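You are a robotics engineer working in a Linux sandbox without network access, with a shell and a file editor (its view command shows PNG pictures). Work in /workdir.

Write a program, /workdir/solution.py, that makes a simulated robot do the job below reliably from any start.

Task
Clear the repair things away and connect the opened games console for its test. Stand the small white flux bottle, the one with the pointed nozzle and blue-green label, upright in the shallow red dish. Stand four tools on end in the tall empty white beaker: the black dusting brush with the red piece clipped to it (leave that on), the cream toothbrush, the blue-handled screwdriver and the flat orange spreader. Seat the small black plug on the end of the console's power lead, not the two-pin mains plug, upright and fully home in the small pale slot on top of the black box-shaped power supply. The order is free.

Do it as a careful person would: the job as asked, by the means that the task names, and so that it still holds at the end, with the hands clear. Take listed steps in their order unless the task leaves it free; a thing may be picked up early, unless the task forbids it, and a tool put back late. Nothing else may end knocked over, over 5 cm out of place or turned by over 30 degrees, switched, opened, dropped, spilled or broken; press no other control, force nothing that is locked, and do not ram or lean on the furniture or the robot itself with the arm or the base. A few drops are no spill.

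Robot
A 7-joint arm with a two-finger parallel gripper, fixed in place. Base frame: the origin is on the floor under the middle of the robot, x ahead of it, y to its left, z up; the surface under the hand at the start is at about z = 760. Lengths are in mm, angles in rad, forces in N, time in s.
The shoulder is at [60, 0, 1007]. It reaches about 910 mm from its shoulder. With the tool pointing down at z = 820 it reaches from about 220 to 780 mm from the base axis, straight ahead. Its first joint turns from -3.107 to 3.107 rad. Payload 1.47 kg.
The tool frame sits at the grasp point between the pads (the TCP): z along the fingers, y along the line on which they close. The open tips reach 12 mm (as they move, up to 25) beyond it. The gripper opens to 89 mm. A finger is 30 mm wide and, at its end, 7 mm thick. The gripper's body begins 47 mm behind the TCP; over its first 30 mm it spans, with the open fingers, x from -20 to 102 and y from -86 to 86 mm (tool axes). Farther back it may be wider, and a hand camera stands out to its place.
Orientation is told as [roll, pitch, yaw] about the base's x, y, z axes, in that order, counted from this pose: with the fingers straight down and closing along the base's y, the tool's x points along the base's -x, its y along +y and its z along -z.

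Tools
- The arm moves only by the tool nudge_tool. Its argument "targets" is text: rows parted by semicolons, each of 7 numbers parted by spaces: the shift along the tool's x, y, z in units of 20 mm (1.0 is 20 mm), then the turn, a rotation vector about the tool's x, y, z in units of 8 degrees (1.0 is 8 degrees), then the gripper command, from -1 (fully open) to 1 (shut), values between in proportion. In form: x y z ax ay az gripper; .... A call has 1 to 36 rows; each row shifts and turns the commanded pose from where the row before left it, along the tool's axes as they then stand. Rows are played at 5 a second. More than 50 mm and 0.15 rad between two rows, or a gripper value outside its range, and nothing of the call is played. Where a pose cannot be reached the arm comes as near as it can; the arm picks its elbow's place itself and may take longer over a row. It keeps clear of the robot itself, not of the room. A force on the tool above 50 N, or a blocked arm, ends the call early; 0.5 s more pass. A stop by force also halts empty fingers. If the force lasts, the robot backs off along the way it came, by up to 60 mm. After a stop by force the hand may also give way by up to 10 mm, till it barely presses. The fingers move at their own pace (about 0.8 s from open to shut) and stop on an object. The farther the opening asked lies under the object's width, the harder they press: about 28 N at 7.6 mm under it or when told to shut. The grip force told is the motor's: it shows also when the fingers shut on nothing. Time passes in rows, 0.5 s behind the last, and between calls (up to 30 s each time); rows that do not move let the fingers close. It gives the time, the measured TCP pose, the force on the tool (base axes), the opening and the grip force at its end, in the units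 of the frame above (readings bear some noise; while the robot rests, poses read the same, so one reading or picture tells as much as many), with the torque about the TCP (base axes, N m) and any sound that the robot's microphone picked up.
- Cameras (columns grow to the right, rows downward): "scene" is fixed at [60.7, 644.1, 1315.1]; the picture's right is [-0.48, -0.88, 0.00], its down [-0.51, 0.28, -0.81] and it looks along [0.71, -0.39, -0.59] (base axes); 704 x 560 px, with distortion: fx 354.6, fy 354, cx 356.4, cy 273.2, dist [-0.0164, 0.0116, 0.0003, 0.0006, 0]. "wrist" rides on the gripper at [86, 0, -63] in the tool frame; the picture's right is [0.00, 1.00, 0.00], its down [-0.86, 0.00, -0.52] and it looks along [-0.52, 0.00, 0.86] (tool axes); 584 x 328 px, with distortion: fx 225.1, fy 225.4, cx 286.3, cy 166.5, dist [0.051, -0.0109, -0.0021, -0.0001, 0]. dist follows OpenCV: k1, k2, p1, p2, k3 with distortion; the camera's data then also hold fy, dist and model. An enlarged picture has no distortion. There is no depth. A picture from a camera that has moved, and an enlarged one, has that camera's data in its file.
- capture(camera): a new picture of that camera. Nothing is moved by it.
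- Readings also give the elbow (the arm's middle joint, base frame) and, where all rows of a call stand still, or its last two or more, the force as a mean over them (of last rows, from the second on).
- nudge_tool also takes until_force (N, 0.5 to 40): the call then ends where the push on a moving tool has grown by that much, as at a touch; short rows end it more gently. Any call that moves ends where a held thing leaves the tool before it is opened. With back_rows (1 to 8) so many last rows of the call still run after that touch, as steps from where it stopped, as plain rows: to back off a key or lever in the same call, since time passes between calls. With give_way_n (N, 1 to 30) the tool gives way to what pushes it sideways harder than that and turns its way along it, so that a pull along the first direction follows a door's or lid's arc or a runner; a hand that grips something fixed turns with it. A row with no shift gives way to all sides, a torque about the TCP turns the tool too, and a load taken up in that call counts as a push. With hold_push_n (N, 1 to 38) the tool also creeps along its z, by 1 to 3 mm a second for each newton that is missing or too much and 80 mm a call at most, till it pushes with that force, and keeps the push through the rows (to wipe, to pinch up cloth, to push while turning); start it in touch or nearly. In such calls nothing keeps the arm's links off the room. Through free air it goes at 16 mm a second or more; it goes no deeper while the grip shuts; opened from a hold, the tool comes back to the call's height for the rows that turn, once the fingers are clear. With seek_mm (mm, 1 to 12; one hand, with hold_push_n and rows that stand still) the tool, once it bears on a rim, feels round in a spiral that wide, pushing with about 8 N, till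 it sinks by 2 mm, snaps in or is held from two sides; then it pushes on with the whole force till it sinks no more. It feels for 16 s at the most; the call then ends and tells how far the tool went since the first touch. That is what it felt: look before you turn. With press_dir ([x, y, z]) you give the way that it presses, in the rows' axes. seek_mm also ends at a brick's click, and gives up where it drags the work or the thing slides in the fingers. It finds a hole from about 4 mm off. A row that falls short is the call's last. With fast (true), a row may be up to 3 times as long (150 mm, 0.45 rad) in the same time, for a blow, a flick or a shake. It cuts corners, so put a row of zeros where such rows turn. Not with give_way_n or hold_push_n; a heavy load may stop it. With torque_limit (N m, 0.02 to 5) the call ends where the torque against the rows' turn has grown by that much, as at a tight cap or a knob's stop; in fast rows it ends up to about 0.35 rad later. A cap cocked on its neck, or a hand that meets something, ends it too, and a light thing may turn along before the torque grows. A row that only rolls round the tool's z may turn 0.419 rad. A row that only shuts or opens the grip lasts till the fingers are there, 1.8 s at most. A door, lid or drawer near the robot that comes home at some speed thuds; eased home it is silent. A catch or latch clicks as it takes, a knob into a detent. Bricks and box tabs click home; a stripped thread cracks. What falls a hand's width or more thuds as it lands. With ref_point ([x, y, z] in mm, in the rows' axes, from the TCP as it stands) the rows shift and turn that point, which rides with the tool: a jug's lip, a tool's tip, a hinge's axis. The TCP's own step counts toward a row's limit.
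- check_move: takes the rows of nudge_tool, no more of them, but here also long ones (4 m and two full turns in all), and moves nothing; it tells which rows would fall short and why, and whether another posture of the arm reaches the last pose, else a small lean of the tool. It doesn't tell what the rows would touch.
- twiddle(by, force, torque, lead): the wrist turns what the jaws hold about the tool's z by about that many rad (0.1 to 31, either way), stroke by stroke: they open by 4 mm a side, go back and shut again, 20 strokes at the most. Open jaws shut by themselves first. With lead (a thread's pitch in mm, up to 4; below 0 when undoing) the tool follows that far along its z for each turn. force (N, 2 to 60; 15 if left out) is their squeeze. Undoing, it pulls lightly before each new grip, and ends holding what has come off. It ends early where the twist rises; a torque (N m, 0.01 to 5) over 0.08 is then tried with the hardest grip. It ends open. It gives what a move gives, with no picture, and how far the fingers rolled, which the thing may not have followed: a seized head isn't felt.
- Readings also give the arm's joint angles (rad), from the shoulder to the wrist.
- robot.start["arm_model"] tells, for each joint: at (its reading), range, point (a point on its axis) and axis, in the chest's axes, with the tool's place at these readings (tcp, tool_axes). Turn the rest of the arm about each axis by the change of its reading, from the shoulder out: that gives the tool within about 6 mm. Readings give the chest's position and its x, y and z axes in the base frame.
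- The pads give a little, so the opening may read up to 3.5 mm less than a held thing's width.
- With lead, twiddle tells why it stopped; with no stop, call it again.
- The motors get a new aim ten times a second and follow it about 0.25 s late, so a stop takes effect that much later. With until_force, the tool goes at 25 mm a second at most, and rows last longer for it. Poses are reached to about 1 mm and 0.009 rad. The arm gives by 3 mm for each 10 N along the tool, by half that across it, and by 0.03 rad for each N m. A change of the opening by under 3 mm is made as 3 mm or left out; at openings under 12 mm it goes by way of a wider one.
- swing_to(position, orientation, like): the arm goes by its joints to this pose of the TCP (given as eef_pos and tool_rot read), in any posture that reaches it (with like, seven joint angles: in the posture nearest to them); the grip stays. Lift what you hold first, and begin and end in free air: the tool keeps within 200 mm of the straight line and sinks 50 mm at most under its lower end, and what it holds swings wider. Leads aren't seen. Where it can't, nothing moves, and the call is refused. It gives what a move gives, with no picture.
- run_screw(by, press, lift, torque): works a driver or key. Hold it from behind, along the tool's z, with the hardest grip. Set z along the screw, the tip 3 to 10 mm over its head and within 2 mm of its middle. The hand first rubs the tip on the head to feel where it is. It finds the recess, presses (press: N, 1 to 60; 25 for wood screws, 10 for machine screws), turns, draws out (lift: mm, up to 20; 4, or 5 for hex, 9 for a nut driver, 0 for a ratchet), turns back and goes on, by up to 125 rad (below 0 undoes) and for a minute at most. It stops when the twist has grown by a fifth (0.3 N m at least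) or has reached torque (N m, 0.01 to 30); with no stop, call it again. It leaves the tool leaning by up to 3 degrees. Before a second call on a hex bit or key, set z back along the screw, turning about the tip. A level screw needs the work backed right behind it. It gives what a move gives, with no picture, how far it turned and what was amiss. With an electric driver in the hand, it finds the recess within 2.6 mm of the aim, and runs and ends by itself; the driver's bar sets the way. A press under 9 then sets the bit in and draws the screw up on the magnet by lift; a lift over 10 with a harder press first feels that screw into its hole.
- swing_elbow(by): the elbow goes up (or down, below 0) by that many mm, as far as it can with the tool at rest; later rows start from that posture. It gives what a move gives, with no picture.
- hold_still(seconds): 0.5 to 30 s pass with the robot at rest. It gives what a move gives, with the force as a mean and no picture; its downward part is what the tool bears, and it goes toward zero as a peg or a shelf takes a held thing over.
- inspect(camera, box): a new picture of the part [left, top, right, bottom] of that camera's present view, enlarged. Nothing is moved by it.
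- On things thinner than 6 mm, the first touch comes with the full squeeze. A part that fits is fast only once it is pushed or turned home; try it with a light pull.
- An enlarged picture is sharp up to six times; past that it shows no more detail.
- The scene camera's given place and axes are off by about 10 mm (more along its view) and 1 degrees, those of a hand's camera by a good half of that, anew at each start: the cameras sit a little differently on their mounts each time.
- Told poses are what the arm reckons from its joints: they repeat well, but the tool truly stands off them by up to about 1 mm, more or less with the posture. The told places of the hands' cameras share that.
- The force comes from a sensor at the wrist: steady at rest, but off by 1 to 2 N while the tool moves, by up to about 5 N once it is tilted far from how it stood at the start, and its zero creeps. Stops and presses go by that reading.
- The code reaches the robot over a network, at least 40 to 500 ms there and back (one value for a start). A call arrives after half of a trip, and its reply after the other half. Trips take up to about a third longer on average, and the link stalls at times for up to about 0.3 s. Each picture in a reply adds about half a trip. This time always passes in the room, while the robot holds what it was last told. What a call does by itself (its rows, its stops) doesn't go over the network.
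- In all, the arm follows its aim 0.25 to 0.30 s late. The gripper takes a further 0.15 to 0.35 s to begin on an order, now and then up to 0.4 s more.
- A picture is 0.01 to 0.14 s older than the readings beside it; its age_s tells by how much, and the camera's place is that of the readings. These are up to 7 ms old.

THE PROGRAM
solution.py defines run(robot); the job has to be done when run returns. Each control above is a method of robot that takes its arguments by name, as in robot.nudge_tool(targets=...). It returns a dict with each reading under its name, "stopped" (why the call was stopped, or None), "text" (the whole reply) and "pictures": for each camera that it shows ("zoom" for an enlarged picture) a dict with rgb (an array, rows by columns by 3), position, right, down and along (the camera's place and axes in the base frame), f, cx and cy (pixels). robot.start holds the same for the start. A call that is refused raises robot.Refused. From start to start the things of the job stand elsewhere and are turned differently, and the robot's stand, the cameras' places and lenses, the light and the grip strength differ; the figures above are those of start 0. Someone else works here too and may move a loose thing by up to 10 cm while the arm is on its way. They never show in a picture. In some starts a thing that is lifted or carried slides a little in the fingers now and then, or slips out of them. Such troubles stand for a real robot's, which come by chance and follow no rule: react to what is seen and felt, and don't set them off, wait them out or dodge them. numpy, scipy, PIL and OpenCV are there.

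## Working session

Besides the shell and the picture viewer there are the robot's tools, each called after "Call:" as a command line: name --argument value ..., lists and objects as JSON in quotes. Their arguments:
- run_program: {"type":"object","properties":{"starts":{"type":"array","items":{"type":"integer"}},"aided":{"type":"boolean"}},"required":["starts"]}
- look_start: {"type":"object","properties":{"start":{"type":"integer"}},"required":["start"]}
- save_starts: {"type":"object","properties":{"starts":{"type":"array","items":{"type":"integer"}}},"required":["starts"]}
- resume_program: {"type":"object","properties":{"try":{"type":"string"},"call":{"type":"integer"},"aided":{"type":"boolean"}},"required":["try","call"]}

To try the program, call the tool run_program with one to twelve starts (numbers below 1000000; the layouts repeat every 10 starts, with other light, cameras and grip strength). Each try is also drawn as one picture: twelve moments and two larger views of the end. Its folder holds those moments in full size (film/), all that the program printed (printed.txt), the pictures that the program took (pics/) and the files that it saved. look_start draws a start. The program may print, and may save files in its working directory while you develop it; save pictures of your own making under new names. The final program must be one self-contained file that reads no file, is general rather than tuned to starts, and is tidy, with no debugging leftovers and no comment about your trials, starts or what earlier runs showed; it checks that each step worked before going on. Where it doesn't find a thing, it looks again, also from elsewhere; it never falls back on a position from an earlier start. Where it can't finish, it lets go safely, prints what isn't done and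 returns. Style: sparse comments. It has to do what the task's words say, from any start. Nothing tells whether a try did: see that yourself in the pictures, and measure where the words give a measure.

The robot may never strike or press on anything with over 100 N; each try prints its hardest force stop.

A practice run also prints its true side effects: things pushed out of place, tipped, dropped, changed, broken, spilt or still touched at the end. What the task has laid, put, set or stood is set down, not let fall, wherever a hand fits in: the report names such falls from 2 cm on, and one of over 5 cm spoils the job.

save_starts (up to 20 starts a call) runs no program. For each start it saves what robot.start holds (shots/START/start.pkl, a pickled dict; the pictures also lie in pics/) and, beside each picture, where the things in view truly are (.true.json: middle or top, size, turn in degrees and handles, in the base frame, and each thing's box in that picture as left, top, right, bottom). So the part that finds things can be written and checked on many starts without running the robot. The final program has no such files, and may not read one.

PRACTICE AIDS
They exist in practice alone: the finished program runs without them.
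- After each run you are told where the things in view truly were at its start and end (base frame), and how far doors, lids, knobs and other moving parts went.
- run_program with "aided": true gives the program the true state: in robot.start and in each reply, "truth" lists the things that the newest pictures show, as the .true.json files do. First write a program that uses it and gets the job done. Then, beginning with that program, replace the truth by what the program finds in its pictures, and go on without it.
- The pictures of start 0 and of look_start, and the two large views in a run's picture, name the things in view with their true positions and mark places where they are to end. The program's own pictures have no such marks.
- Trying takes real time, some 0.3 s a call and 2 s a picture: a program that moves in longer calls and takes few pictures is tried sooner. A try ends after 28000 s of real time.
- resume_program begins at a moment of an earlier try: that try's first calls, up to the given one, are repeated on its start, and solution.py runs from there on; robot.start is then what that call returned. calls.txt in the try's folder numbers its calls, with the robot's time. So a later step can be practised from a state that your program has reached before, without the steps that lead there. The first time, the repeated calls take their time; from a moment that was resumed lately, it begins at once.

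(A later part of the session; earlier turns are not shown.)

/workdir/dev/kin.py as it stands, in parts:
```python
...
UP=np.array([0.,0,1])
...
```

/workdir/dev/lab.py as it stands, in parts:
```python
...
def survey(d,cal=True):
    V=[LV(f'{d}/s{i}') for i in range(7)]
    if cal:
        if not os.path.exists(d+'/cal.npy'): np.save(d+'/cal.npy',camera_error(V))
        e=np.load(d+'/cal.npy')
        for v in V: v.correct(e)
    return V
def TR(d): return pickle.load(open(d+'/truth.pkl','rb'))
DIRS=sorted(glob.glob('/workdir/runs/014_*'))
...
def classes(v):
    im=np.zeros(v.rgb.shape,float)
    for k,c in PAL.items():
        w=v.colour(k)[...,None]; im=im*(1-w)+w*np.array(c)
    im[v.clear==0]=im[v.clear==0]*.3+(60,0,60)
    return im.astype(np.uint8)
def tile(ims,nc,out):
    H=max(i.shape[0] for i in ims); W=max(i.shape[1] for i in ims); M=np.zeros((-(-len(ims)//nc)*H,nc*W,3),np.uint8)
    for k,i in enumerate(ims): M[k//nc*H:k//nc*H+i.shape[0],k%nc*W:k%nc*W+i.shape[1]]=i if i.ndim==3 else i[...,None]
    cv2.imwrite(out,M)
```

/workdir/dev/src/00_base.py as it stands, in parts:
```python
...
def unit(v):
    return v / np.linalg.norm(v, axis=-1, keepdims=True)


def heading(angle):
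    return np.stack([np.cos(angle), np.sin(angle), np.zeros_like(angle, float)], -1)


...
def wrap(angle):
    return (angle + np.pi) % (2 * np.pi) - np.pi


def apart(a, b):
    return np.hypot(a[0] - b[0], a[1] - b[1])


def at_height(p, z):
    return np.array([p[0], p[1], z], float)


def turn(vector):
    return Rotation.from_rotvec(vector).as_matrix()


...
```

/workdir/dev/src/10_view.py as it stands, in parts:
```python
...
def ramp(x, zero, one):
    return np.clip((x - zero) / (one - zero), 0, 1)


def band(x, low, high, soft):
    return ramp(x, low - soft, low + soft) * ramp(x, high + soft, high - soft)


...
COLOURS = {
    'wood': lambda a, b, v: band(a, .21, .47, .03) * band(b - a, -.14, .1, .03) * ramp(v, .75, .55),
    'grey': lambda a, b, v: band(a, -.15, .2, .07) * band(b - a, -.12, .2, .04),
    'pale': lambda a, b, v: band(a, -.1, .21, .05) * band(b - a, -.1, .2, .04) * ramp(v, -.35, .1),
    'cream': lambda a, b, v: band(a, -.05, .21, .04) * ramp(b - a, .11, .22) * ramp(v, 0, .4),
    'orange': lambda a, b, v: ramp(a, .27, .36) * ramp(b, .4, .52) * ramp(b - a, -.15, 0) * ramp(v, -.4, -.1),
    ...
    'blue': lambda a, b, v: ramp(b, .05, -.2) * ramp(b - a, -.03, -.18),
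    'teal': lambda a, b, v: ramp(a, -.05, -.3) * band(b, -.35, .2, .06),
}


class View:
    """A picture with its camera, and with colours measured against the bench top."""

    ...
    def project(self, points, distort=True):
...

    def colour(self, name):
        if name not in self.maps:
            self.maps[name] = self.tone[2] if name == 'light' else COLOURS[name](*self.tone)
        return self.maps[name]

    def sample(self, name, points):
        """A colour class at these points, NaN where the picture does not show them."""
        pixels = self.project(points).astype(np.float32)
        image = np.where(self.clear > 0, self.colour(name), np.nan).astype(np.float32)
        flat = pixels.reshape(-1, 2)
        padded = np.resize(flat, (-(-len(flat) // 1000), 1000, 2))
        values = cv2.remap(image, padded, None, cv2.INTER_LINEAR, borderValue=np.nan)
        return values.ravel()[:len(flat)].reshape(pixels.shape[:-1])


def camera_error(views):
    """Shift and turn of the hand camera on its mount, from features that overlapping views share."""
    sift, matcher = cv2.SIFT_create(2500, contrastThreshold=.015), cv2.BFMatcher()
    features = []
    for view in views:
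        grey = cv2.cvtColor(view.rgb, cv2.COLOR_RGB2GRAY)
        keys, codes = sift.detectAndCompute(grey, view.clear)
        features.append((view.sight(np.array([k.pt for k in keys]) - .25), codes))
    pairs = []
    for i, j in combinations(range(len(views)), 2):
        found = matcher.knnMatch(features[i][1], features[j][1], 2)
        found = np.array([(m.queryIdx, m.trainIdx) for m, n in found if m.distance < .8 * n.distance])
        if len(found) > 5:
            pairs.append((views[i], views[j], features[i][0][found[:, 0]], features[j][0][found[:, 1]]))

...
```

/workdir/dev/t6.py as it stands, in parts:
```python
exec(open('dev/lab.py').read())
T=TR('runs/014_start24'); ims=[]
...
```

View /workdir/v/m.png

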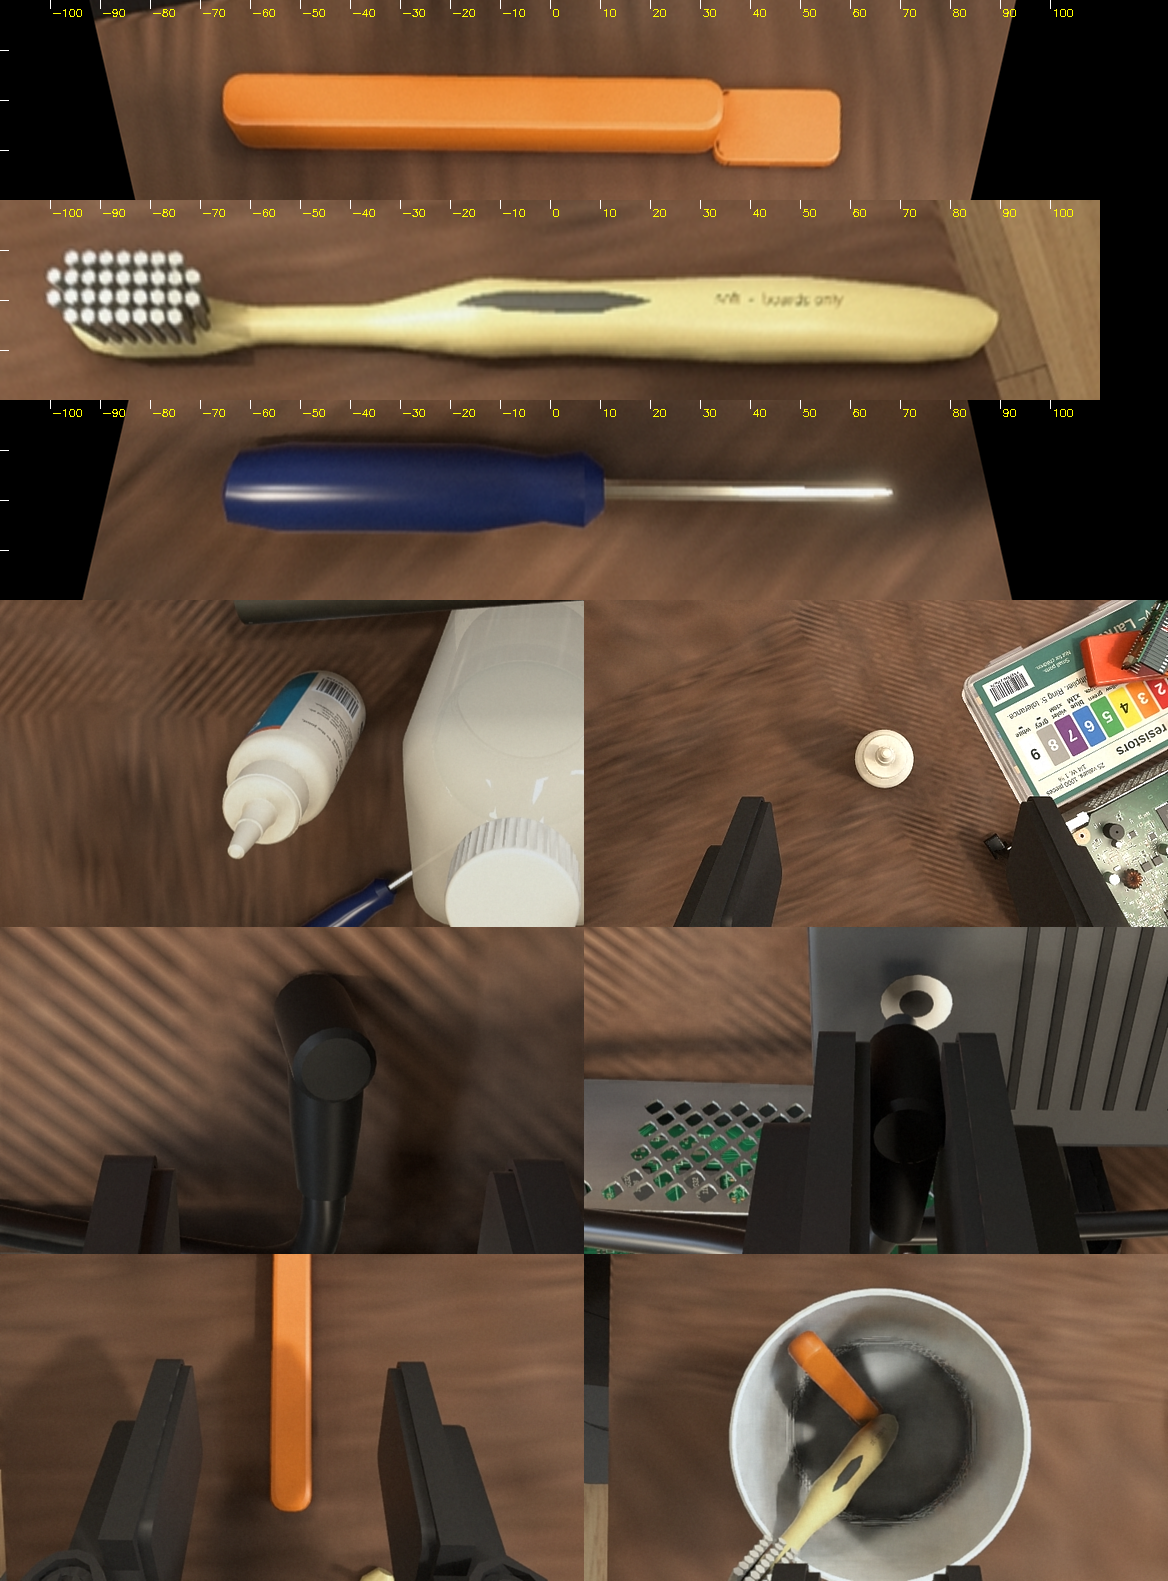

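```bash
cd /workdir; python3 - <<'E'
s=open('dev/src/10_view.py').read()
a=s.index("    def colour(self, name)"); b=s.index("def camera_error")
s=s[:a]+'''    def colour(self, name):
        if name not in self.maps:
            self.maps[name] = np.where(self.clear > 0, COLOURS[name](*self.tone), np.nan).astype(np.float32)
        return self.maps[name]

    def sample(self, name, points):
        """A colour class at these points, NaN where the picture does not show them."""
        pixels = self.project(points).astype(np.float32)
        count = pixels.size // 2
        rows = np.resize(pixels, (-(-count // 500), 500, 2))
        values = cv2.remap(self.colour(name), rows, None, cv2.INTER_LINEAR, borderValue=np.nan)
        return values.ravel()[:count].reshape(pixels.shape[:-1])

    def outline(self, corners, count=48):
        """Points along the silhouette of a convex solid, and the outward directions there."""
        pixels = self.project(corners, distort=False)
        order = cv2.convexHull(pixels.astype(np.float32), returnPoints=False)[:, 0]
        order = np.append(order, order[0])
        lengths = np.linalg.norm(np.diff(pixels[order], axis=0), axis=1) + 1e-6
        places = np.interp((np.arange(count) + .5) / count * lengths.sum(),
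                           np.append(0, np.cumsum(lengths)), np.arange(len(order)))
        edge = places.astype(int)
        along = corners[order[edge + 1]] - corners[order[edge]]
        points = corners[order[edge]] + along * (places - edge)[:, None]
        outward = unit(np.cross(along, points - self.place) + 1e-9)
        return points, outward * np.sign((outward * (points - corners.mean(0))).sum())


'''+s[b:]
s=s.replace("""    'teal': lambda a, b, v: ramp(a, -.05, -.3) * band(b, -.35, .2, .06),
""","""    'teal': lambda a, b, v: ramp(a, -.05, -.3) * band(b, -.35, .2, .06),
    'label': lambda *tone: np.maximum(COLOURS['grey'](*tone), COLOURS['teal'](*tone)),
    'black': lambda a, b, v: COLOURS['grey'](a, b, v) * ramp(v, .7, .2),
    'other': lambda *tone: 1 - COLOURS['wood'](*tone),
    'light': lambda a, b, v: v,
""")
open('dev/src/10_view.py','w').write(s)
s=open('dev/lab.py').read().replace("w=v.colour(k)[...,None]","w=np.nan_to_num(v.colour(k))[...,None]")
open('dev/lab.py','w').write(s)
E
cat > dev/src/20_things.py <<'E'


# ---------------------------------------------------------------- things

def box(x0, x1, half_width, z0, z1):
    return np.array(list(product((x0, x1), (-half_width, half_width), (z0, z1))), float)


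def drum(*rings, x=0.):
    """An upright round solid from (radius, height) pairs."""
    circle = heading(np.arange(0, 360, 10) * DEG)
    return np.concatenate([circle * radius + [x, 0, z] for radius, z in rings])


def rod(z, *rings):
    """A lying round solid from (x, y, radius) triples."""
    circle = np.roll(heading(np.arange(0, 360, 30) * DEG), 1, axis=1)
    return np.concatenate([circle * radius + [x, y, z] for x, y, radius in rings])


@dataclass(eq=False)
class Shape:
    """Convex parts as (colour, weight, corners), over the bench top; the first is the one searched for."""
    name: str
    parts: list
    round: bool = False
    least: float = .45


@dataclass(eq=False)
class Sighting:
    shape: Shape
    place: np.ndarray
    yaw: float = 0.
    score: float = 0.

    def point(self, local):
        return self.place + np.asarray(local, float) @ turn(UP * self.yaw).T


BEAKER_RADIUS, BEAKER_HEIGHT, BEAKER_FLOOR = 47., 130., 4.
DISH_FLOOR = 4.
SUPPLY_HEIGHT, SOCKET = 48., np.array([61.5, 0., 48.])

BEAKER = Shape('beaker', [('grey', 1, drum((BEAKER_RADIUS, 0), (BEAKER_RADIUS, BEAKER_HEIGHT)))], True)
DISH = Shape('dish', [('red', 1, drum((28, 0), (38, 11), (41, 19)))], True)
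BOTTLE = Shape('flux bottle', [('label', 2, drum((17.5, 0), (17.5, 72), (13, 80), (12, 96))),
                               ('pale', 1, drum((17.5, 62), (17.5, 72), (12, 96), (2.5, 117)))], True)
SPREADER = Shape('spreader', [('orange', 2, box(-62.5, 37.5, 5.3, 0, 8.5)),
                              ('orange', 1, box(37.5, 62.5, 7.5, 0, 1.5))])
SCREWDRIVER = Shape('screwdriver', [('blue', 2, rod(7.5, (-65.5, 0, 5), (-60, 0, 7.5), (10.5, 0, 7))),
                                    ('other', 1, rod(7.5, (10.5, 0, 2), (65.5, 0, 1.5)))])
TOOTHBRUSH = Shape('toothbrush', [('cream', 2, rod(6, (-28, 0, 4.5), (-10, 0, 7), (65, 0, 7.5), (94, 0, 3.5))),
                                  ('cream', .5, rod(5, (-60, 0, 3.6), (-28, 0, 3.6))),
                                  ('grey', 1, box(-94, -66, 7, 7, 15))])
BRUSH = Shape('brush', [('red', 2, box(-33, -4.5, 33.5, 3, 16)),
                        ('grey', 1, box(-4.5, 4.5, 38.5, 1, 18)),
                        ('black', .5, rod(9, (5, -1, 7.5), (21, 0, 7.5), (48, 10, 7.5))),
                        ('black', .5, rod(9, (48, 10, 7.5), (98, 20, 4)))])
SUPPLY = Shape('power supply', [('grey', 1, box(-78, 78, 35, 0, SUPPLY_HEIGHT)),
                                ('light', .5, drum((6, SUPPLY_HEIGHT), x=SOCKET[0]))])
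PLUG = Shape('plug', [('black', 1, np.vstack([drum((5.4, 12), (5.4, 21)), rod(16, (21.6, 0, 3))])),
                      ('black', 1, drum((5.4, 2), (5.4, 21)))])


def mean_seen(values, axis, unseen=0.):
    seen = np.isfinite(values)
    count = seen.sum(axis)
    return np.where(count > 0, np.where(seen, values, 0).sum(axis) / np.maximum(count, 1), unseen)


def agreement(sighting, views, moves, margin):
    """For each small move (x, y, z, yaw): how much more the parts have their colours inside than outside."""
    turns = turn(np.outer(moves[:, 3], UP))
    total = np.zeros(len(moves))
    for colour, weight, corners in sighting.shape.parts:
        depth = np.sort(np.ptp(corners, axis=0))[:2].max() / 2 * .7
        steps = []
        for view in views:
            points, outward = view.outline(sighting.point(corners))
            pixel = np.linalg.norm(points[0] - view.place) / view.focal[0]
            near = max(margin, pixel)
            offsets = np.array([-min(3 * near, depth), -min(near, depth / 1.5), near, 2.5 * near])
            probes = (points + offsets[:, None, None] * outward - sighting.place).reshape(-1, 3)
            probes = probes @ turns.transpose(0, 2, 1) + (sighting.place + moves[:, :3])[:, None]
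            values = view.sample(colour, probes).reshape(len(moves), 4, -1)
            steps.append((values[:, :2].sum(1) - values[:, 2:].sum(1)) / 2)
        steps = np.hstack(steps)
        total += weight * np.nansum(steps, 1) / np.maximum(np.isfinite(steps).sum(1), 34)
    return total / sum(part[1] for part in sighting.shape.parts)


def refine(sighting, views, steps, rising=False):
    """Pattern search on the place and yaw, and with `rising` on the height too."""
    shape, three = sighting.shape, (0, -1, 1)
    size = max(np.abs(corners[:, :2]).max() for _, _, corners in shape.parts)
    pattern = np.array(list(product(three, three, three if rising else [0], [0] if shape.round else three)), float)
    pattern[:, 3] *= 1.5 / size
    for step in steps:
        for _ in range(4):
            scores = agreement(sighting, views, pattern * step, step)
            best = scores.argmax()
            move = pattern[best] * step
            sighting = Sighting(shape, sighting.place + move[:3], sighting.yaw + move[3], scores[best])
            if best == 0:
                break
    return sighting


def guesses(shape, views, low, high, count):
    """The likeliest places and yaws of a shape's first part within a patch of the bench."""
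    colour, _, corners = shape.parts[0]
    extent = np.ptp(corners[:, :2], axis=0)
    cell = np.clip(extent.min() / 4, 2, 6)
    middle = at_height((corners.min(0) + corners.max(0)) / 2, .75 * corners[:, 2].max())
    x, y = np.meshgrid(np.arange(low[0], high[0], cell), np.arange(low[1], high[1], cell), indexing='ij')
    grid = np.stack([x, y, np.full_like(x, TABLE + middle[2])], -1)
    values = np.array([view.sample(colour, grid) for view in views])
    image = (np.nansum(values, 0) / (np.isfinite(values).sum(0) + .5)).astype(np.float32)
    half = int(extent.max() * .6 / cell) + 5
    yaws = np.arange(0, np.pi, 4 if shape.round else min(extent.min() / extent.max(), .25))
    responses = []
    for yaw in yaws:
        inside = np.zeros((2 * half + 1,) * 2, np.uint8)
        flat = ((corners - middle) @ turn(UP * yaw).T)[:, 1::-1] / cell + half
        cv2.fillConvexPoly(inside, cv2.convexHull(np.round(flat).astype(np.int32)), 1)
        around = cv2.dilate(inside, np.ones((9, 9))) - cv2.dilate(inside, np.ones((3, 3)))
        responses.append(cv2.filter2D(image, -1, inside / inside.sum() - around / around.sum()))
    best, which = np.max(responses, 0), np.argmax(responses, 0)
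    peaks = np.argwhere((best == ndimage.maximum_filter(best, half)) & (best > .12))
    peaks = sorted(map(tuple, peaks), key=lambda at: -best[at])[:count]
    return [Sighting(shape, at_height(grid[at] - turn(UP * yaw) @ middle, TABLE), yaw) for at in peaks
            for yaw in yaws[which[at]] + np.array([0] if shape.round else [0, np.pi])]


def find(shape, views, near=None, within=130., count=5):
    """The best sighting of a shape, anywhere on the bench or near a place; None if there is no good one."""
    low, high = ((150, -500), (1020, 950)) if near is None else (near[:2] - within - 70, near[:2] + within + 70)
    found = [refine(guess, views, (3, 1.5)) for guess in guesses(shape, views, low, high, count)]
    found = [s for s in found if apart(s.place, SHOULDER) > 140 and (near is None or apart(s.place, near) < within)]
    if not found:
        return None
    best = refine(max(found, key=lambda s: s.score), views, (.8, .3))
    return best if best.score > shape.least else None
E
cat >> dev/lab.py <<'E'
def truth_of(shape,T):
    g=lambda n,k='centre':at_height(T[n][k],TABLE)
    y=lambda n,o=0:(T[n]['yaw']+o)*DEG
    m={'beaker':'water beaker','flux bottle':'flux bottle','spreader':'paste spreader','screwdriver':'torx screwdriver','toothbrush':'toothbrush'}
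    if shape.name in m: return Sighting(shape,g(m[shape.name]),0 if shape.round else y(m[shape.name]))
    if shape.name=='dish': return Sighting(shape,g('screw dish_top','top'))
    if shape.name=='brush': a=y('dusting brush',90); return Sighting(shape,g('dusting brush')+turn(UP*a)@[-31.9,-3,0],a)
    if shape.name=='power supply': return Sighting(shape,g('console power supply'),y('console power supply',180))
    if shape.name=='plug': a=y('console lead plug',180); return Sighting(shape,g('console lead plug')-heading(a)*8.1,a)
def err(s,t): 
    if s is None: return 'NONE'
    d=turn(-UP*t.yaw)@(s.place-t.place); return '%5.1f %5.1f %4.0f %.2f'%(d[0],d[1],wrap(s.yaw-t.yaw)/DEG,s.score)
E
cat > dev/t7.py <<'E'
exec(open('dev/lab.py').read())
SH=[BEAKER,DISH,BOTTLE,SPREADER,SCREWDRIVER,TOOTHBRUSH,BRUSH,SUPPLY,PLUG]
R={s.name:[] for s in SH}; tm={s.name:0 for s in SH}
for d in DIRS:
    V=survey(d); T=TR(d)
    for s in SH:
        s.least=0; t=truth_of(s,T); t0=time.time()
        near=truth_of(SUPPLY,T).point(SOCKET) if s is PLUG else None
        f=find(s,V,near); tm[s.name]+=time.time()-t0
        lo,hi=((150,-500),(1020,950)) if near is None else (near[:2]-200,near[:2]+200)
        o=[refine(g,V,(3,1.5)) for g in guesses(s,V,lo,hi,5)]
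        flip=max([g.score for g in o if apart(g.place,t.place)<70 and abs(wrap(g.yaw-t.yaw))>1]+[0]); o=max([g.score for g in o if apart(g.place,t.place)>=70 and apart(g.place,SHOULDER)>140]+[0])
        R[s.name].append(err(f,t)+' f%.2f o%.2f'%(flip,o))
for k,r in R.items():
    print(k,round(tm[k]/len(DIRS),1))
    for i in range(0,10,5): print('  ',' |'.join(r[i:i+5]))
E
python3 dev/t7.py
```

```text
beaker 0.1
    -1.5  -2.1    0 0.64 f0.00 o0.18 |  1.3   0.5    0 0.63 f0.00 o0.26 | -1.0  -1.5    0 0.68 f0.00 o0.26 | -1.5  -1.5    0 0.68 f0.00 o0.26 | -1.3  -0.7    0 0.68 f0.00 o0.28
    -0.5  -1.0    0 0.64 f0.00 o0.22 | -1.5  -1.3    0 0.61 f0.00 o0.26 |  0.0  -0.7    0 0.68 f0.00 o0.25 | -0.2   0.5    0 0.53 f0.00 o0.25 | -1.8  -2.0    0 0.63 f0.00 o0.23
dish 0.1
    -0.3   0.7    0 0.58 f0.00 o0.35 | -3.5   3.8    0 0.59 f0.00 o0.28 | -5.5   3.2    0 0.52 f0.00 o0.30 | -4.5   0.8    0 0.49 f0.00 o0.42 | -3.7   2.0    0 0.45 f0.00 o0.39
    -4.2   4.5    0 0.52 f0.00 o0.42 | -3.8   3.0    0 0.55 f0.00 o0.37 | -3.0   2.2    0 0.46 f0.00 o0.31 | -2.5   3.0    0 0.47 f0.00 o0.35 | -4.5   2.2    0 0.44 f0.00 o0.30
flux bottle 0.1
     1.2  -1.2    0 0.84 f0.00 o0.23 | -0.3   0.3    0 0.79 f0.00 o0.21 | -0.7   0.0    0 0.81 f0.00 o0.20 |  0.5  -1.3    0 0.85 f0.00 o0.28 |  1.5   0.2    0 0.59 f0.00 o0.27
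     1.0   0.8    0 0.74 f0.00 o0.27 |  1.5  -1.0    0 0.77 f0.00 o0.19 |  0.5   0.3    0 0.79 f0.00 o0.18 |  0.8   0.8    0 0.78 f0.00 o0.22 |  0.7  -1.5    0 0.81 f0.00 o0.19
spreader 0.5
    -2.7  -0.5    1 0.51 f0.44 o0.00 |  1.1   1.4    1 0.59 f0.47 o0.15 | -1.6  -2.1 -180 0.59 f0.58 o0.08 |  1.3   0.4   -0 0.68 f0.54 o0.20 |  2.8   0.3    0 0.65 f0.54 o0.00
     0.8  -0.9   -1 0.72 f0.62 o0.17 |  1.3  -1.4   -1 0.64 f0.56 o0.14 | -2.8  -0.6   -0 0.63 f0.57 o0.12 |  1.4  -1.1   -1 0.58 f0.52 o0.16 |  1.0   0.2   -0 0.65 f0.50 o0.00
screwdriver 0.3
    -3.3   2.1   -1 0.86 f0.61 o0.55 | -5.2   0.8    0 0.79 f0.62 o0.53 | -1.4   1.1    1 0.88 f0.62 o0.58 | -2.5   0.5   -0 0.87 f0.62 o0.37 | -3.6   1.2    0 0.61 f0.43 o0.40
    -2.7  -1.0   -0 0.75 f0.57 o0.34 | -3.1   0.7    1 0.56 f0.43 o0.32 | -4.3  -0.3   -0 0.85 f0.59 o0.36 | -2.1   1.0    1 0.83 f0.54 o0.36 | -4.0   0.4   -0 0.60 f0.43 o0.39
toothbrush 0.5
    -0.8   0.1    0 0.88 f0.55 o0.17 |  1.2  -0.0   -0 0.84 f0.51 o0.20 | -0.2  -0.7    0 0.83 f0.52 o0.35 |  1.2  -0.3    1 0.82 f0.49 o0.15 | -0.4  -1.0   -0 0.86 f0.53 o0.20
    -6.3  -0.5    0 0.74 f0.51 o0.15 |  0.1   0.0   -0 0.86 f0.53 o0.15 |  1.6  -0.3    0 0.78 f0.48 o0.19 |  2.1  -1.0    1 0.88 f0.54 o0.18 |  2.0   0.1   -0 0.86 f0.58 o0.13
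brush 0.7
     1.3  -0.1    1 0.65 f0.38 o0.17 |  1.0   1.5    2 0.62 f0.37 o0.23 | -0.2   1.4    2 0.57 f0.33 o0.24 | -0.6   1.2    1 0.69 f0.39 o0.26 |  0.1   1.1    1 0.68 f0.39 o0.24
    -0.8   3.4    0 0.57 f0.37 o0.30 | -0.2   3.0   -0 0.61 f0.40 o0.25 |  0.6   1.3    2 0.62 f0.35 o0.21 |  0.9   2.8    1 0.67 f0.36 o0.23 | -0.4  -0.4    2 0.60 f0.36 o0.22
power supply 0.3
     1.5  -0.7    0 0.46 f0.39 o0.22 | -0.2   0.5   -0 0.51 f0.37 o0.25 | -1.0   1.2    0 0.44 f0.31 o0.21 | -1.8  -0.2    0 0.52 f0.38 o0.24 | -0.9   0.5    0 0.47 f0.36 o0.27
    -0.8   0.5    0 0.55 f0.44 o0.30 | -1.2  -0.7    0 0.52 f0.40 o0.22 | -1.0   1.5   -0 0.44 f0.32 o0.26 | -1.2   1.5    0 0.47 f0.37 o0.23 | -1.8  -0.5   -1 0.45 f0.32 o0.27
plug 0.3
     0.6  -1.1   -2 0.63 f0.53 o0.69 | 43.2 -13.4 -101 0.39 f0.38 o0.57 |  2.1   1.4   -0 0.58 f0.39 o0.55 |  0.9   0.7   -5 0.57 f0.39 o0.65 |  1.3  -0.1   -5 0.57 f0.39 o0.58
     1.8   0.6   -3 0.60 f0.42 o0.67 |  0.3   0.4   -5 0.55 f0.39 o0.67 |  2.1   0.4   -2 0.56 f0.39 o0.64 |  2.4  -0.1   -4 0.58 f0.39 o0.59 |  0.9   0.7   -2 0.53 f0.39 o0.64
```

```bash
cd /workdir; python3 - <<'E'
s=open('dev/src/20_things.py').read()
s=s.replace("DISH = Shape('dish', [('red', 1, drum((28, 0), (38, 11), (41, 19)))], True)","DISH = Shape('dish', [(colour, 1, drum((28, 0), (38, 11), (41, 19))) for colour in ('red', 'other')], True)")
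s=s.replace("rod(7.5, (-65.5, 0, 5), (-60, 0, 7.5), (10.5, 0, 7))","rod(7.5, (-65.5, 0, 5), (-60, 0, 7.5), (8, 0, 7))")
s=s.replace("found = [s for s in found if apart(s.place, SHOULDER) > 140 and (near is None or apart(s.place, near) < within)]","found = [s for s in found if 140 < apart(s.place, SHOULDER) < 950\n             and (near is None or apart(s.place, near) < within)]")
s=s.replace("""    least: float = .45

""","""    least: float = .45

    def balls(self):
        \"\"\"Spheres (x, y, z, radius) that roughly fill it.\"\"\"
        balls = []
        for _, _, corners in self.parts:
            low, high = corners.min(0), corners.max(0)
            radius = np.sort(high - low)[1] / 2
            reach = np.maximum((high - low) / 2 - radius, 0)
            count = int(reach.max() / 6) + 2
            balls += [(*((low + high) / 2 + reach * s), radius) for s in np.linspace(-1, 1, count)]
        return np.array(balls)

""")
open('dev/src/20_things.py','w').write(s)
E
cat > dev/src/22_bench.py <<'E'


# ---------------------------------------------------------------- room on the bench

class Bench:
    """Where the things of the job are, and how high everything else stands."""
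    CELL = 8.
    CORNER = np.array([120., -500., TABLE + CELL / 2])
    SIZE = (112, 182, 28)
    LOW_CLUTTER = 90.

    def __init__(self):
        self.things = {}
        self.heights = np.zeros(self.SIZE[:2], np.float32)
        self.inset = np.zeros(self.SIZE[:2], np.float32)
        self.beaker_top = BEAKER_HEIGHT
        self.field = np.full(self.SIZE, 200.)
        self.hollow = None

    def carve(self, views):
        """Space is free wherever a camera sees the wood through it. Only pale things can be tall."""
        grid = self.CORNER + np.moveaxis(np.indices(self.SIZE), 0, -1) * self.CELL
        wood, solid, pale = np.zeros((3, *self.SIZE), np.float32)
        for view in views:
            known = np.zeros_like(view.clear)
            for seen in self.things.values():
                for _, _, corners in seen.shape.parts if seen.shape is not SUPPLY else ():
                    cv2.fillConvexPoly(known, cv2.convexHull(view.project(seen.point(corners)).astype(np.int32)), 1)
            view.maps['bare'] = cv2.erode(np.nan_to_num(view.colour('wood')), np.ones((3, 3)))
            view.maps['clutter'] = view.colour('other') * (1 - cv2.dilate(known, np.ones((9, 9))))
            wood += view.sample('bare', grid) > .6
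            clutter = view.sample('clutter', grid) > .5
            solid += clutter
            pale += clutter & (view.sample('pale', grid) > .5)
        levels = (np.arange(self.SIZE[2]) + 1) * self.CELL
        filled = np.cumprod(wood == 0, axis=2) * (solid >= 2) * ((levels <= self.LOW_CLUTTER) | (pale >= .75 * solid))
        patches, _ = ndimage.label(ndimage.binary_opening(wood[..., 0] > 0, np.ones((4, 4))))
        bare = np.argwhere(patches == np.bincount(patches[patches > 0], minlength=2).argmax())
        top = np.zeros(self.SIZE[:2], np.uint8)
        if len(bare) > 3:
            cv2.fillConvexPoly(top, cv2.convexHull(bare[:, ::-1].astype(np.int32)), 1)
        self.inset = (ndimage.distance_transform_edt(top) - ndimage.distance_transform_edt(1 - top)) * self.CELL
        self.heights = (filled * levels).max(2).astype(np.float32) * (self.inset > self.CELL)

    def regard(self, but=None, open_beaker=False):
        """Prepare distances to everything but the thing being handled."""
        heights = self.heights.copy()
        self.hollow = self.things[BEAKER].place if open_beaker else None
        for shape, seen in self.things.items():
            if shape is not but and not (shape is BEAKER and open_beaker):
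                for _, _, corners in shape.parts:
                    corners = seen.point(corners)
                    cells = np.round((corners - self.CORNER)[:, 1::-1] / self.CELL).astype(np.int32)
                    top = self.beaker_top if shape is BEAKER else corners[:, 2].max() - TABLE
                    part = cv2.fillConvexPoly(np.zeros_like(heights), cv2.convexHull(cells), float(top))
                    heights = np.maximum(heights, part)
        levels = (np.arange(self.SIZE[2]) + .5) * self.CELL
        self.field = ndimage.distance_transform_edt(levels > heights[..., None], self.CELL) - self.CELL / 2

    def _lookup(self, values, points):
        cells = np.moveaxis((points - self.CORNER) / self.CELL, -1, 0)
        return ndimage.map_coordinates(values, cells[:values.ndim], order=1, mode='nearest')

    def distance(self, points):
        beyond = np.maximum(points[..., 2] - TABLE - self.SIZE[2] * self.CELL, 0)
        distance = self._lookup(self.field, points) + .8 * beyond
        if self.hollow is not None:
            off = points - self.hollow
            wall = np.hypot(np.hypot(off[..., 0], off[..., 1]) - BEAKER_RADIUS + 1.5,
                            np.maximum(off[..., 2] - BEAKER_HEIGHT + 1.5, 0))
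            distance = np.minimum(distance, wall - 1.5)
        return distance

    def from_edge(self, points):
        """How far inside the bench top's edge these points lie."""
        return self._lookup(self.inset, points)
E
cat > dev/t8.py <<'E'
exec(open('dev/lab.py').read())
SH=[BEAKER,DISH,BOTTLE,SPREADER,SCREWDRIVER,TOOTHBRUSH,BRUSH,SUPPLY]
ims=[]
for d in DIRS:
    V=survey(d); T=TR(d); b=Bench()
    for s in SH: s.least=0; b.things[s]=find(s,V)
    print(d[-2:],'dish',err(b.things[DISH],truth_of(DISH,T)),'screw',err(b.things[SCREWDRIVER],truth_of(SCREWDRIVER,T)),end=' ')
    t=time.time(); b.carve(V); t1=time.time(); b.regard(); print(round(t1-t,2),round(time.time()-t1,2))
    im=cv2.applyColorMap(np.clip(b.heights*1.3,0,255).astype(np.uint8),cv2.COLORMAP_JET); im[b.heights==0]=(60,60,60); im[b.inset<0]=0
    im[(b.field[...,0]<0)&(b.heights==0)]=255
    ims.append(cv2.resize(im[::-1,::-1],None,fx=2.5,fy=2.5,interpolation=0))
tile(ims[:9],3,'v/m.png')
E
python3 dev/t8.py
```

```text
t1 dish   1.0   2.5    0 0.50 screw  -2.2   2.1   -1 0.88 0.68 0.03
20 dish  -3.8   4.7    0 0.51 screw  -3.8   0.9    0 0.80 0.49 0.03
22 dish  -5.3   4.7    0 0.46 screw  -0.7   1.1    1 0.89 0.57 0.03
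23 dish  81.0 125.8    0 0.47 screw  -1.1   0.6   -0 0.89 0.5 0.03
24 dish  85.2 125.8    0 0.43 screw  -2.7   1.4    0 0.62 0.5 0.03
25 dish  -3.7   5.0    0 0.48 screw  -1.5  -1.0   -0 0.77 0.55 0.04
26 dish  -3.0   4.5    0 0.48 screw  -2.1   0.7    0 0.57 0.73 0.03
27 dish  -0.9   5.2    0 0.41 screw  -3.7  -0.3   -1 0.86 0.51 0.03
28 dish  78.5 127.3    0 0.42 screw  -1.3   1.0    1 0.84 0.53 0.03
29 dish  -3.6   4.0    0 0.39 screw  -3.3   0.5   -0 0.62 0.55 0.03
```

View /workdir/v/m.png

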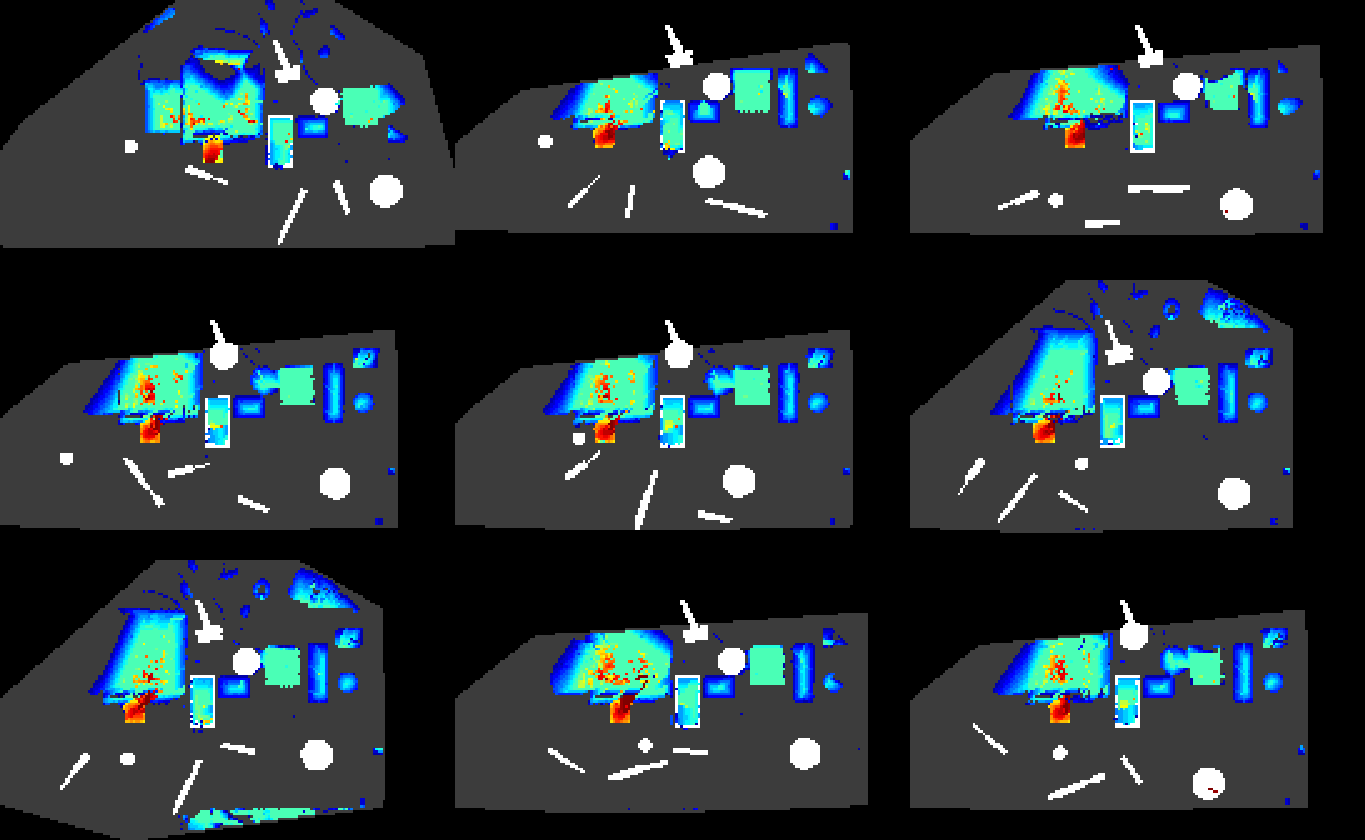

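```bash
cd /workdir; cat > dev/t9.py <<'E'
exec(open('dev/lab.py').read())
DISH.parts=DISH.parts[:1]
ims=[]
for d in DIRS:
    V=survey(d); T=TR(d); t=truth_of(DISH,T)
    o=[refine(g,V,(3,1.5)) for g in guesses(DISH,V,(150,-500),(1020,950),5)]
    def fill(s): return np.nanmean([v.sample('red',s.point(drum((12,8),(24,10),(34,15)))) for v in V])
    print(d[-2:],*['(%d %d %.2f %.2f)'%(*(s.place-t.place)[:2],s.score,fill(s)) for s in o],'per view',np.array([agreement(t,[v],np.zeros((1,4)),1)[0] for v in V]))
    if d[-2:] in('24','29'):
        for v in V[2:6]:
            u=v.project(t.point([0,0,10])).astype(int); M=np.float32([[4,0,140-4*u[0]],[0,4,140-4*u[1]]])
            im=cv2.warpAffine(v.rgb[...,::-1],M,(280,280),flags=cv2.INTER_CUBIC).copy()
            for p in v.project(v.outline(t.point(DISH.parts[0][2]))[0]): cv2.circle(im,tuple((M@[*p,1]).astype(int)),1,(0,255,0))
            ims.append(im)
tile(ims,4,'v/m.png')
E
python3 dev/t9.py
```

```text
t1 (0 1 0.58 0.86) (87 122 0.35 0.69) (6 -167 0.23 0.83) (27 545 0.15 0.35) (-66 -99 0.14 0.71) per view [0.   0.   0.   0.   0.51 0.59 0.62]
20 (-3 3 0.59 0.98) (-39 -121 0.16 0.91) (76 122 0.28 0.68) (37 539 0.25 0.76) (-23 -253 0.11 0.22) per view [0.2  0.   0.   0.34 0.34 0.39 0.  ]
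22 (-5 4 0.52 0.85) (76 124 0.27 0.64) (-60 -125 0.15 0.75) (29 545 0.30 0.47) (118 392 0.13 0.24) per view [0.   0.   0.   0.19 0.35 0.5  0.01]
23 (-4 0 0.48 0.95) (82 125 0.42 0.74) (-52 -94 0.13 0.87) (25 537 0.29 0.55) (13 -127 0.14 0.79) per view [0.   0.   0.13 0.45 0.37 0.51 0.13]
24 (-4 2 0.44 0.93) (87 125 0.39 0.71) (-70 -122 0.14 0.70) (28 548 0.32 0.54) (13 -119 0.12 0.68) per view [0.   0.   0.   0.43 0.29 0.51 0.05]
25 (-4 4 0.52 1.00) (85 126 0.42 0.79) (-40 -127 0.19 0.86) (28 553 0.40 0.65) (109 402 0.16 0.33) per view [0.41 0.   0.24 0.37 0.29 0.17 0.  ]
26 (-3 3 0.54 1.00) (84 124 0.37 0.76) (-40 -120 0.12 0.87) (24 540 0.37 0.54) (111 400 0.17 0.34) per view [0.32 0.   0.35 0.41 0.36 0.18 0.  ]
27 (-3 2 0.46 0.92) (85 124 0.31 0.69) (-72 -90 0.12 0.61) (15 -134 0.13 0.73) (34 550 0.24 0.36) per view [0.   0.   0.   0.43 0.35 0.47 0.17]
28 (-3 2 0.46 0.89) (78 128 0.35 0.65) (-70 -122 0.14 0.68) (27 543 0.25 0.55) (27 -116 0.12 0.51) per view [0.   0.   0.   0.44 0.36 0.53 0.08]
29 (-4 2 0.44 0.91) (85 125 0.30 0.71) (-42 -90 0.15 0.84) (7 -137 0.17 0.77) (33 550 0.24 0.36) per view [0.   0.   0.   0.4  0.32 0.51 0.14]
```

View /workdir/v/m.png

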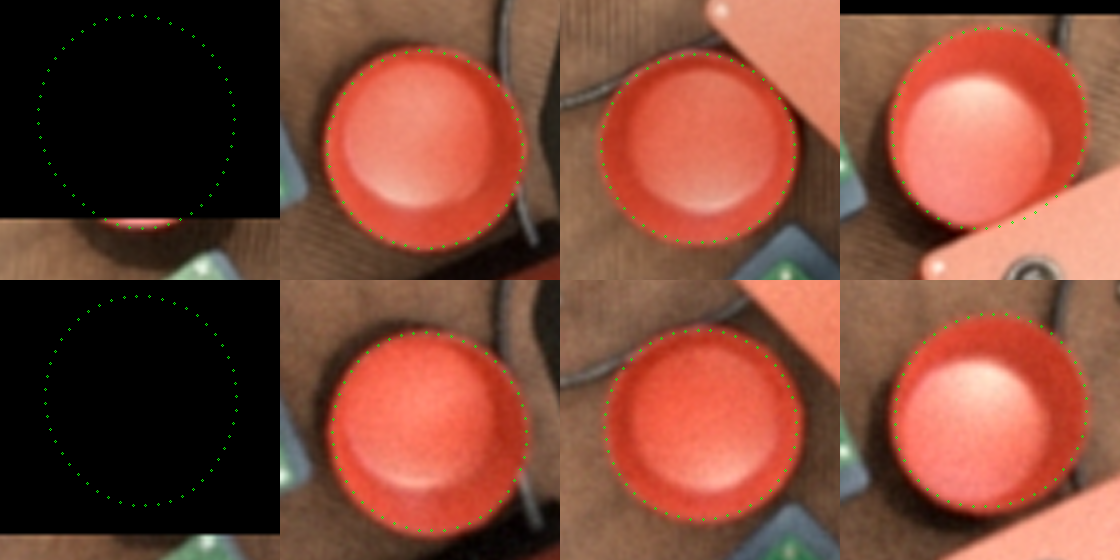

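```bash
cd /workdir; sed -i 's/near, 2.5 \* near\])/1.3 * near, 3 * near])/' dev/src/20_things.py; cat > dev/t9.py <<'E'
exec(open('dev/lab.py').read())
D=[(survey(d),TR(d)) for d in DIRS]
for r in(41,42,43,44,45,46,47):
    S=Shape('dish',[('red',1,drum((r-12,0),(r-3,11),(r,19)))],True)
    o=[(refine(truth_of(S,T),V,(1.5,.8,.3)),truth_of(S,T)) for V,T in D]; print(r,np.mean([s.score for s,t in o]).round(2),np.mean([s.place-t.place for s,t in o],0),np.std([s.place-t.place for s,t in o],0))
for r,h in((46,130),(47,130),(48,130),(49,130),(48,133),(48,127)):
    S=Shape('beaker',[('grey',1,drum((r,0),(r,h)))],True)
    o=[(refine(truth_of(S,T),V,(1.5,.8,.3)),truth_of(S,T)) for V,T in D]; print(r,h,np.mean([s.score for s,t in o]).round(2),np.mean([s.place-t.place for s,t in o],0),np.std([s.place-t.place for s,t in o],0))
for r0 in(38,40,42,44):
    S=Shape('beaker',[('grey',1,drum((r0,0),(48,130)))],True)
    o=[(refine(truth_of(S,T),V,(1.5,.8,.3)),truth_of(S,T)) for V,T in D]; print('foot',r0,np.mean([s.score for s,t in o]).round(2),np.mean([s.place-t.place for s,t in o],0),np.std([s.place-t.place for s,t in o],0))
E
python3 dev/t9.py
```

```text
41 0.57 [-2.59  2.63  0.  ] [1.5  1.04 0.  ]
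42 0.65 [-1.68  1.48  0.  ] [0.96 1.17 0.  ]
43 0.74 [-0.96  0.51  0.  ] [1.01 0.97 0.  ]
44 0.79 [-0.57  0.09  0.  ] [0.74 0.78 0.  ]
45 0.79 [-0.38 -0.14  0.  ] [0.72 0.79 0.  ]
46 0.71 [-0.28 -0.39  0.  ] [0.74 0.99 0.  ]
47 0.61 [ 0.68 -0.76  0.  ] [1.37 1.41 0.  ]
46 130 0.65 [-0.51 -1.21  0.  ] [1.04 1.25 0.  ]
47 130 0.68 [-0.79 -0.63  0.  ] [0.76 0.91 0.  ]
48 130 0.68 [-0.83 -0.36  0.  ] [0.6  0.74 0.  ]
49 130 0.63 [-1.06 -0.41  0.  ] [0.73 0.88 0.  ]
48 133 0.69 [-0.35  0.1   0.  ] [0.48 0.96 0.  ]
48 127 0.63 [-1.4  -1.06  0.  ] [0.67 0.73 0.  ]
foot 38 0.63 [ 1.13 -0.37  0.  ] [1.11 0.97 0.  ]
foot 40 0.71 [ 1.35 -0.41  0.  ] [0.88 0.87 0.  ]
foot 42 0.79 [0.66 0.   0.  ] [0.54 0.65 0.  ]
foot 44 0.81 [ 0.31 -0.17  0.  ] [0.44 0.7  0.  ]
```

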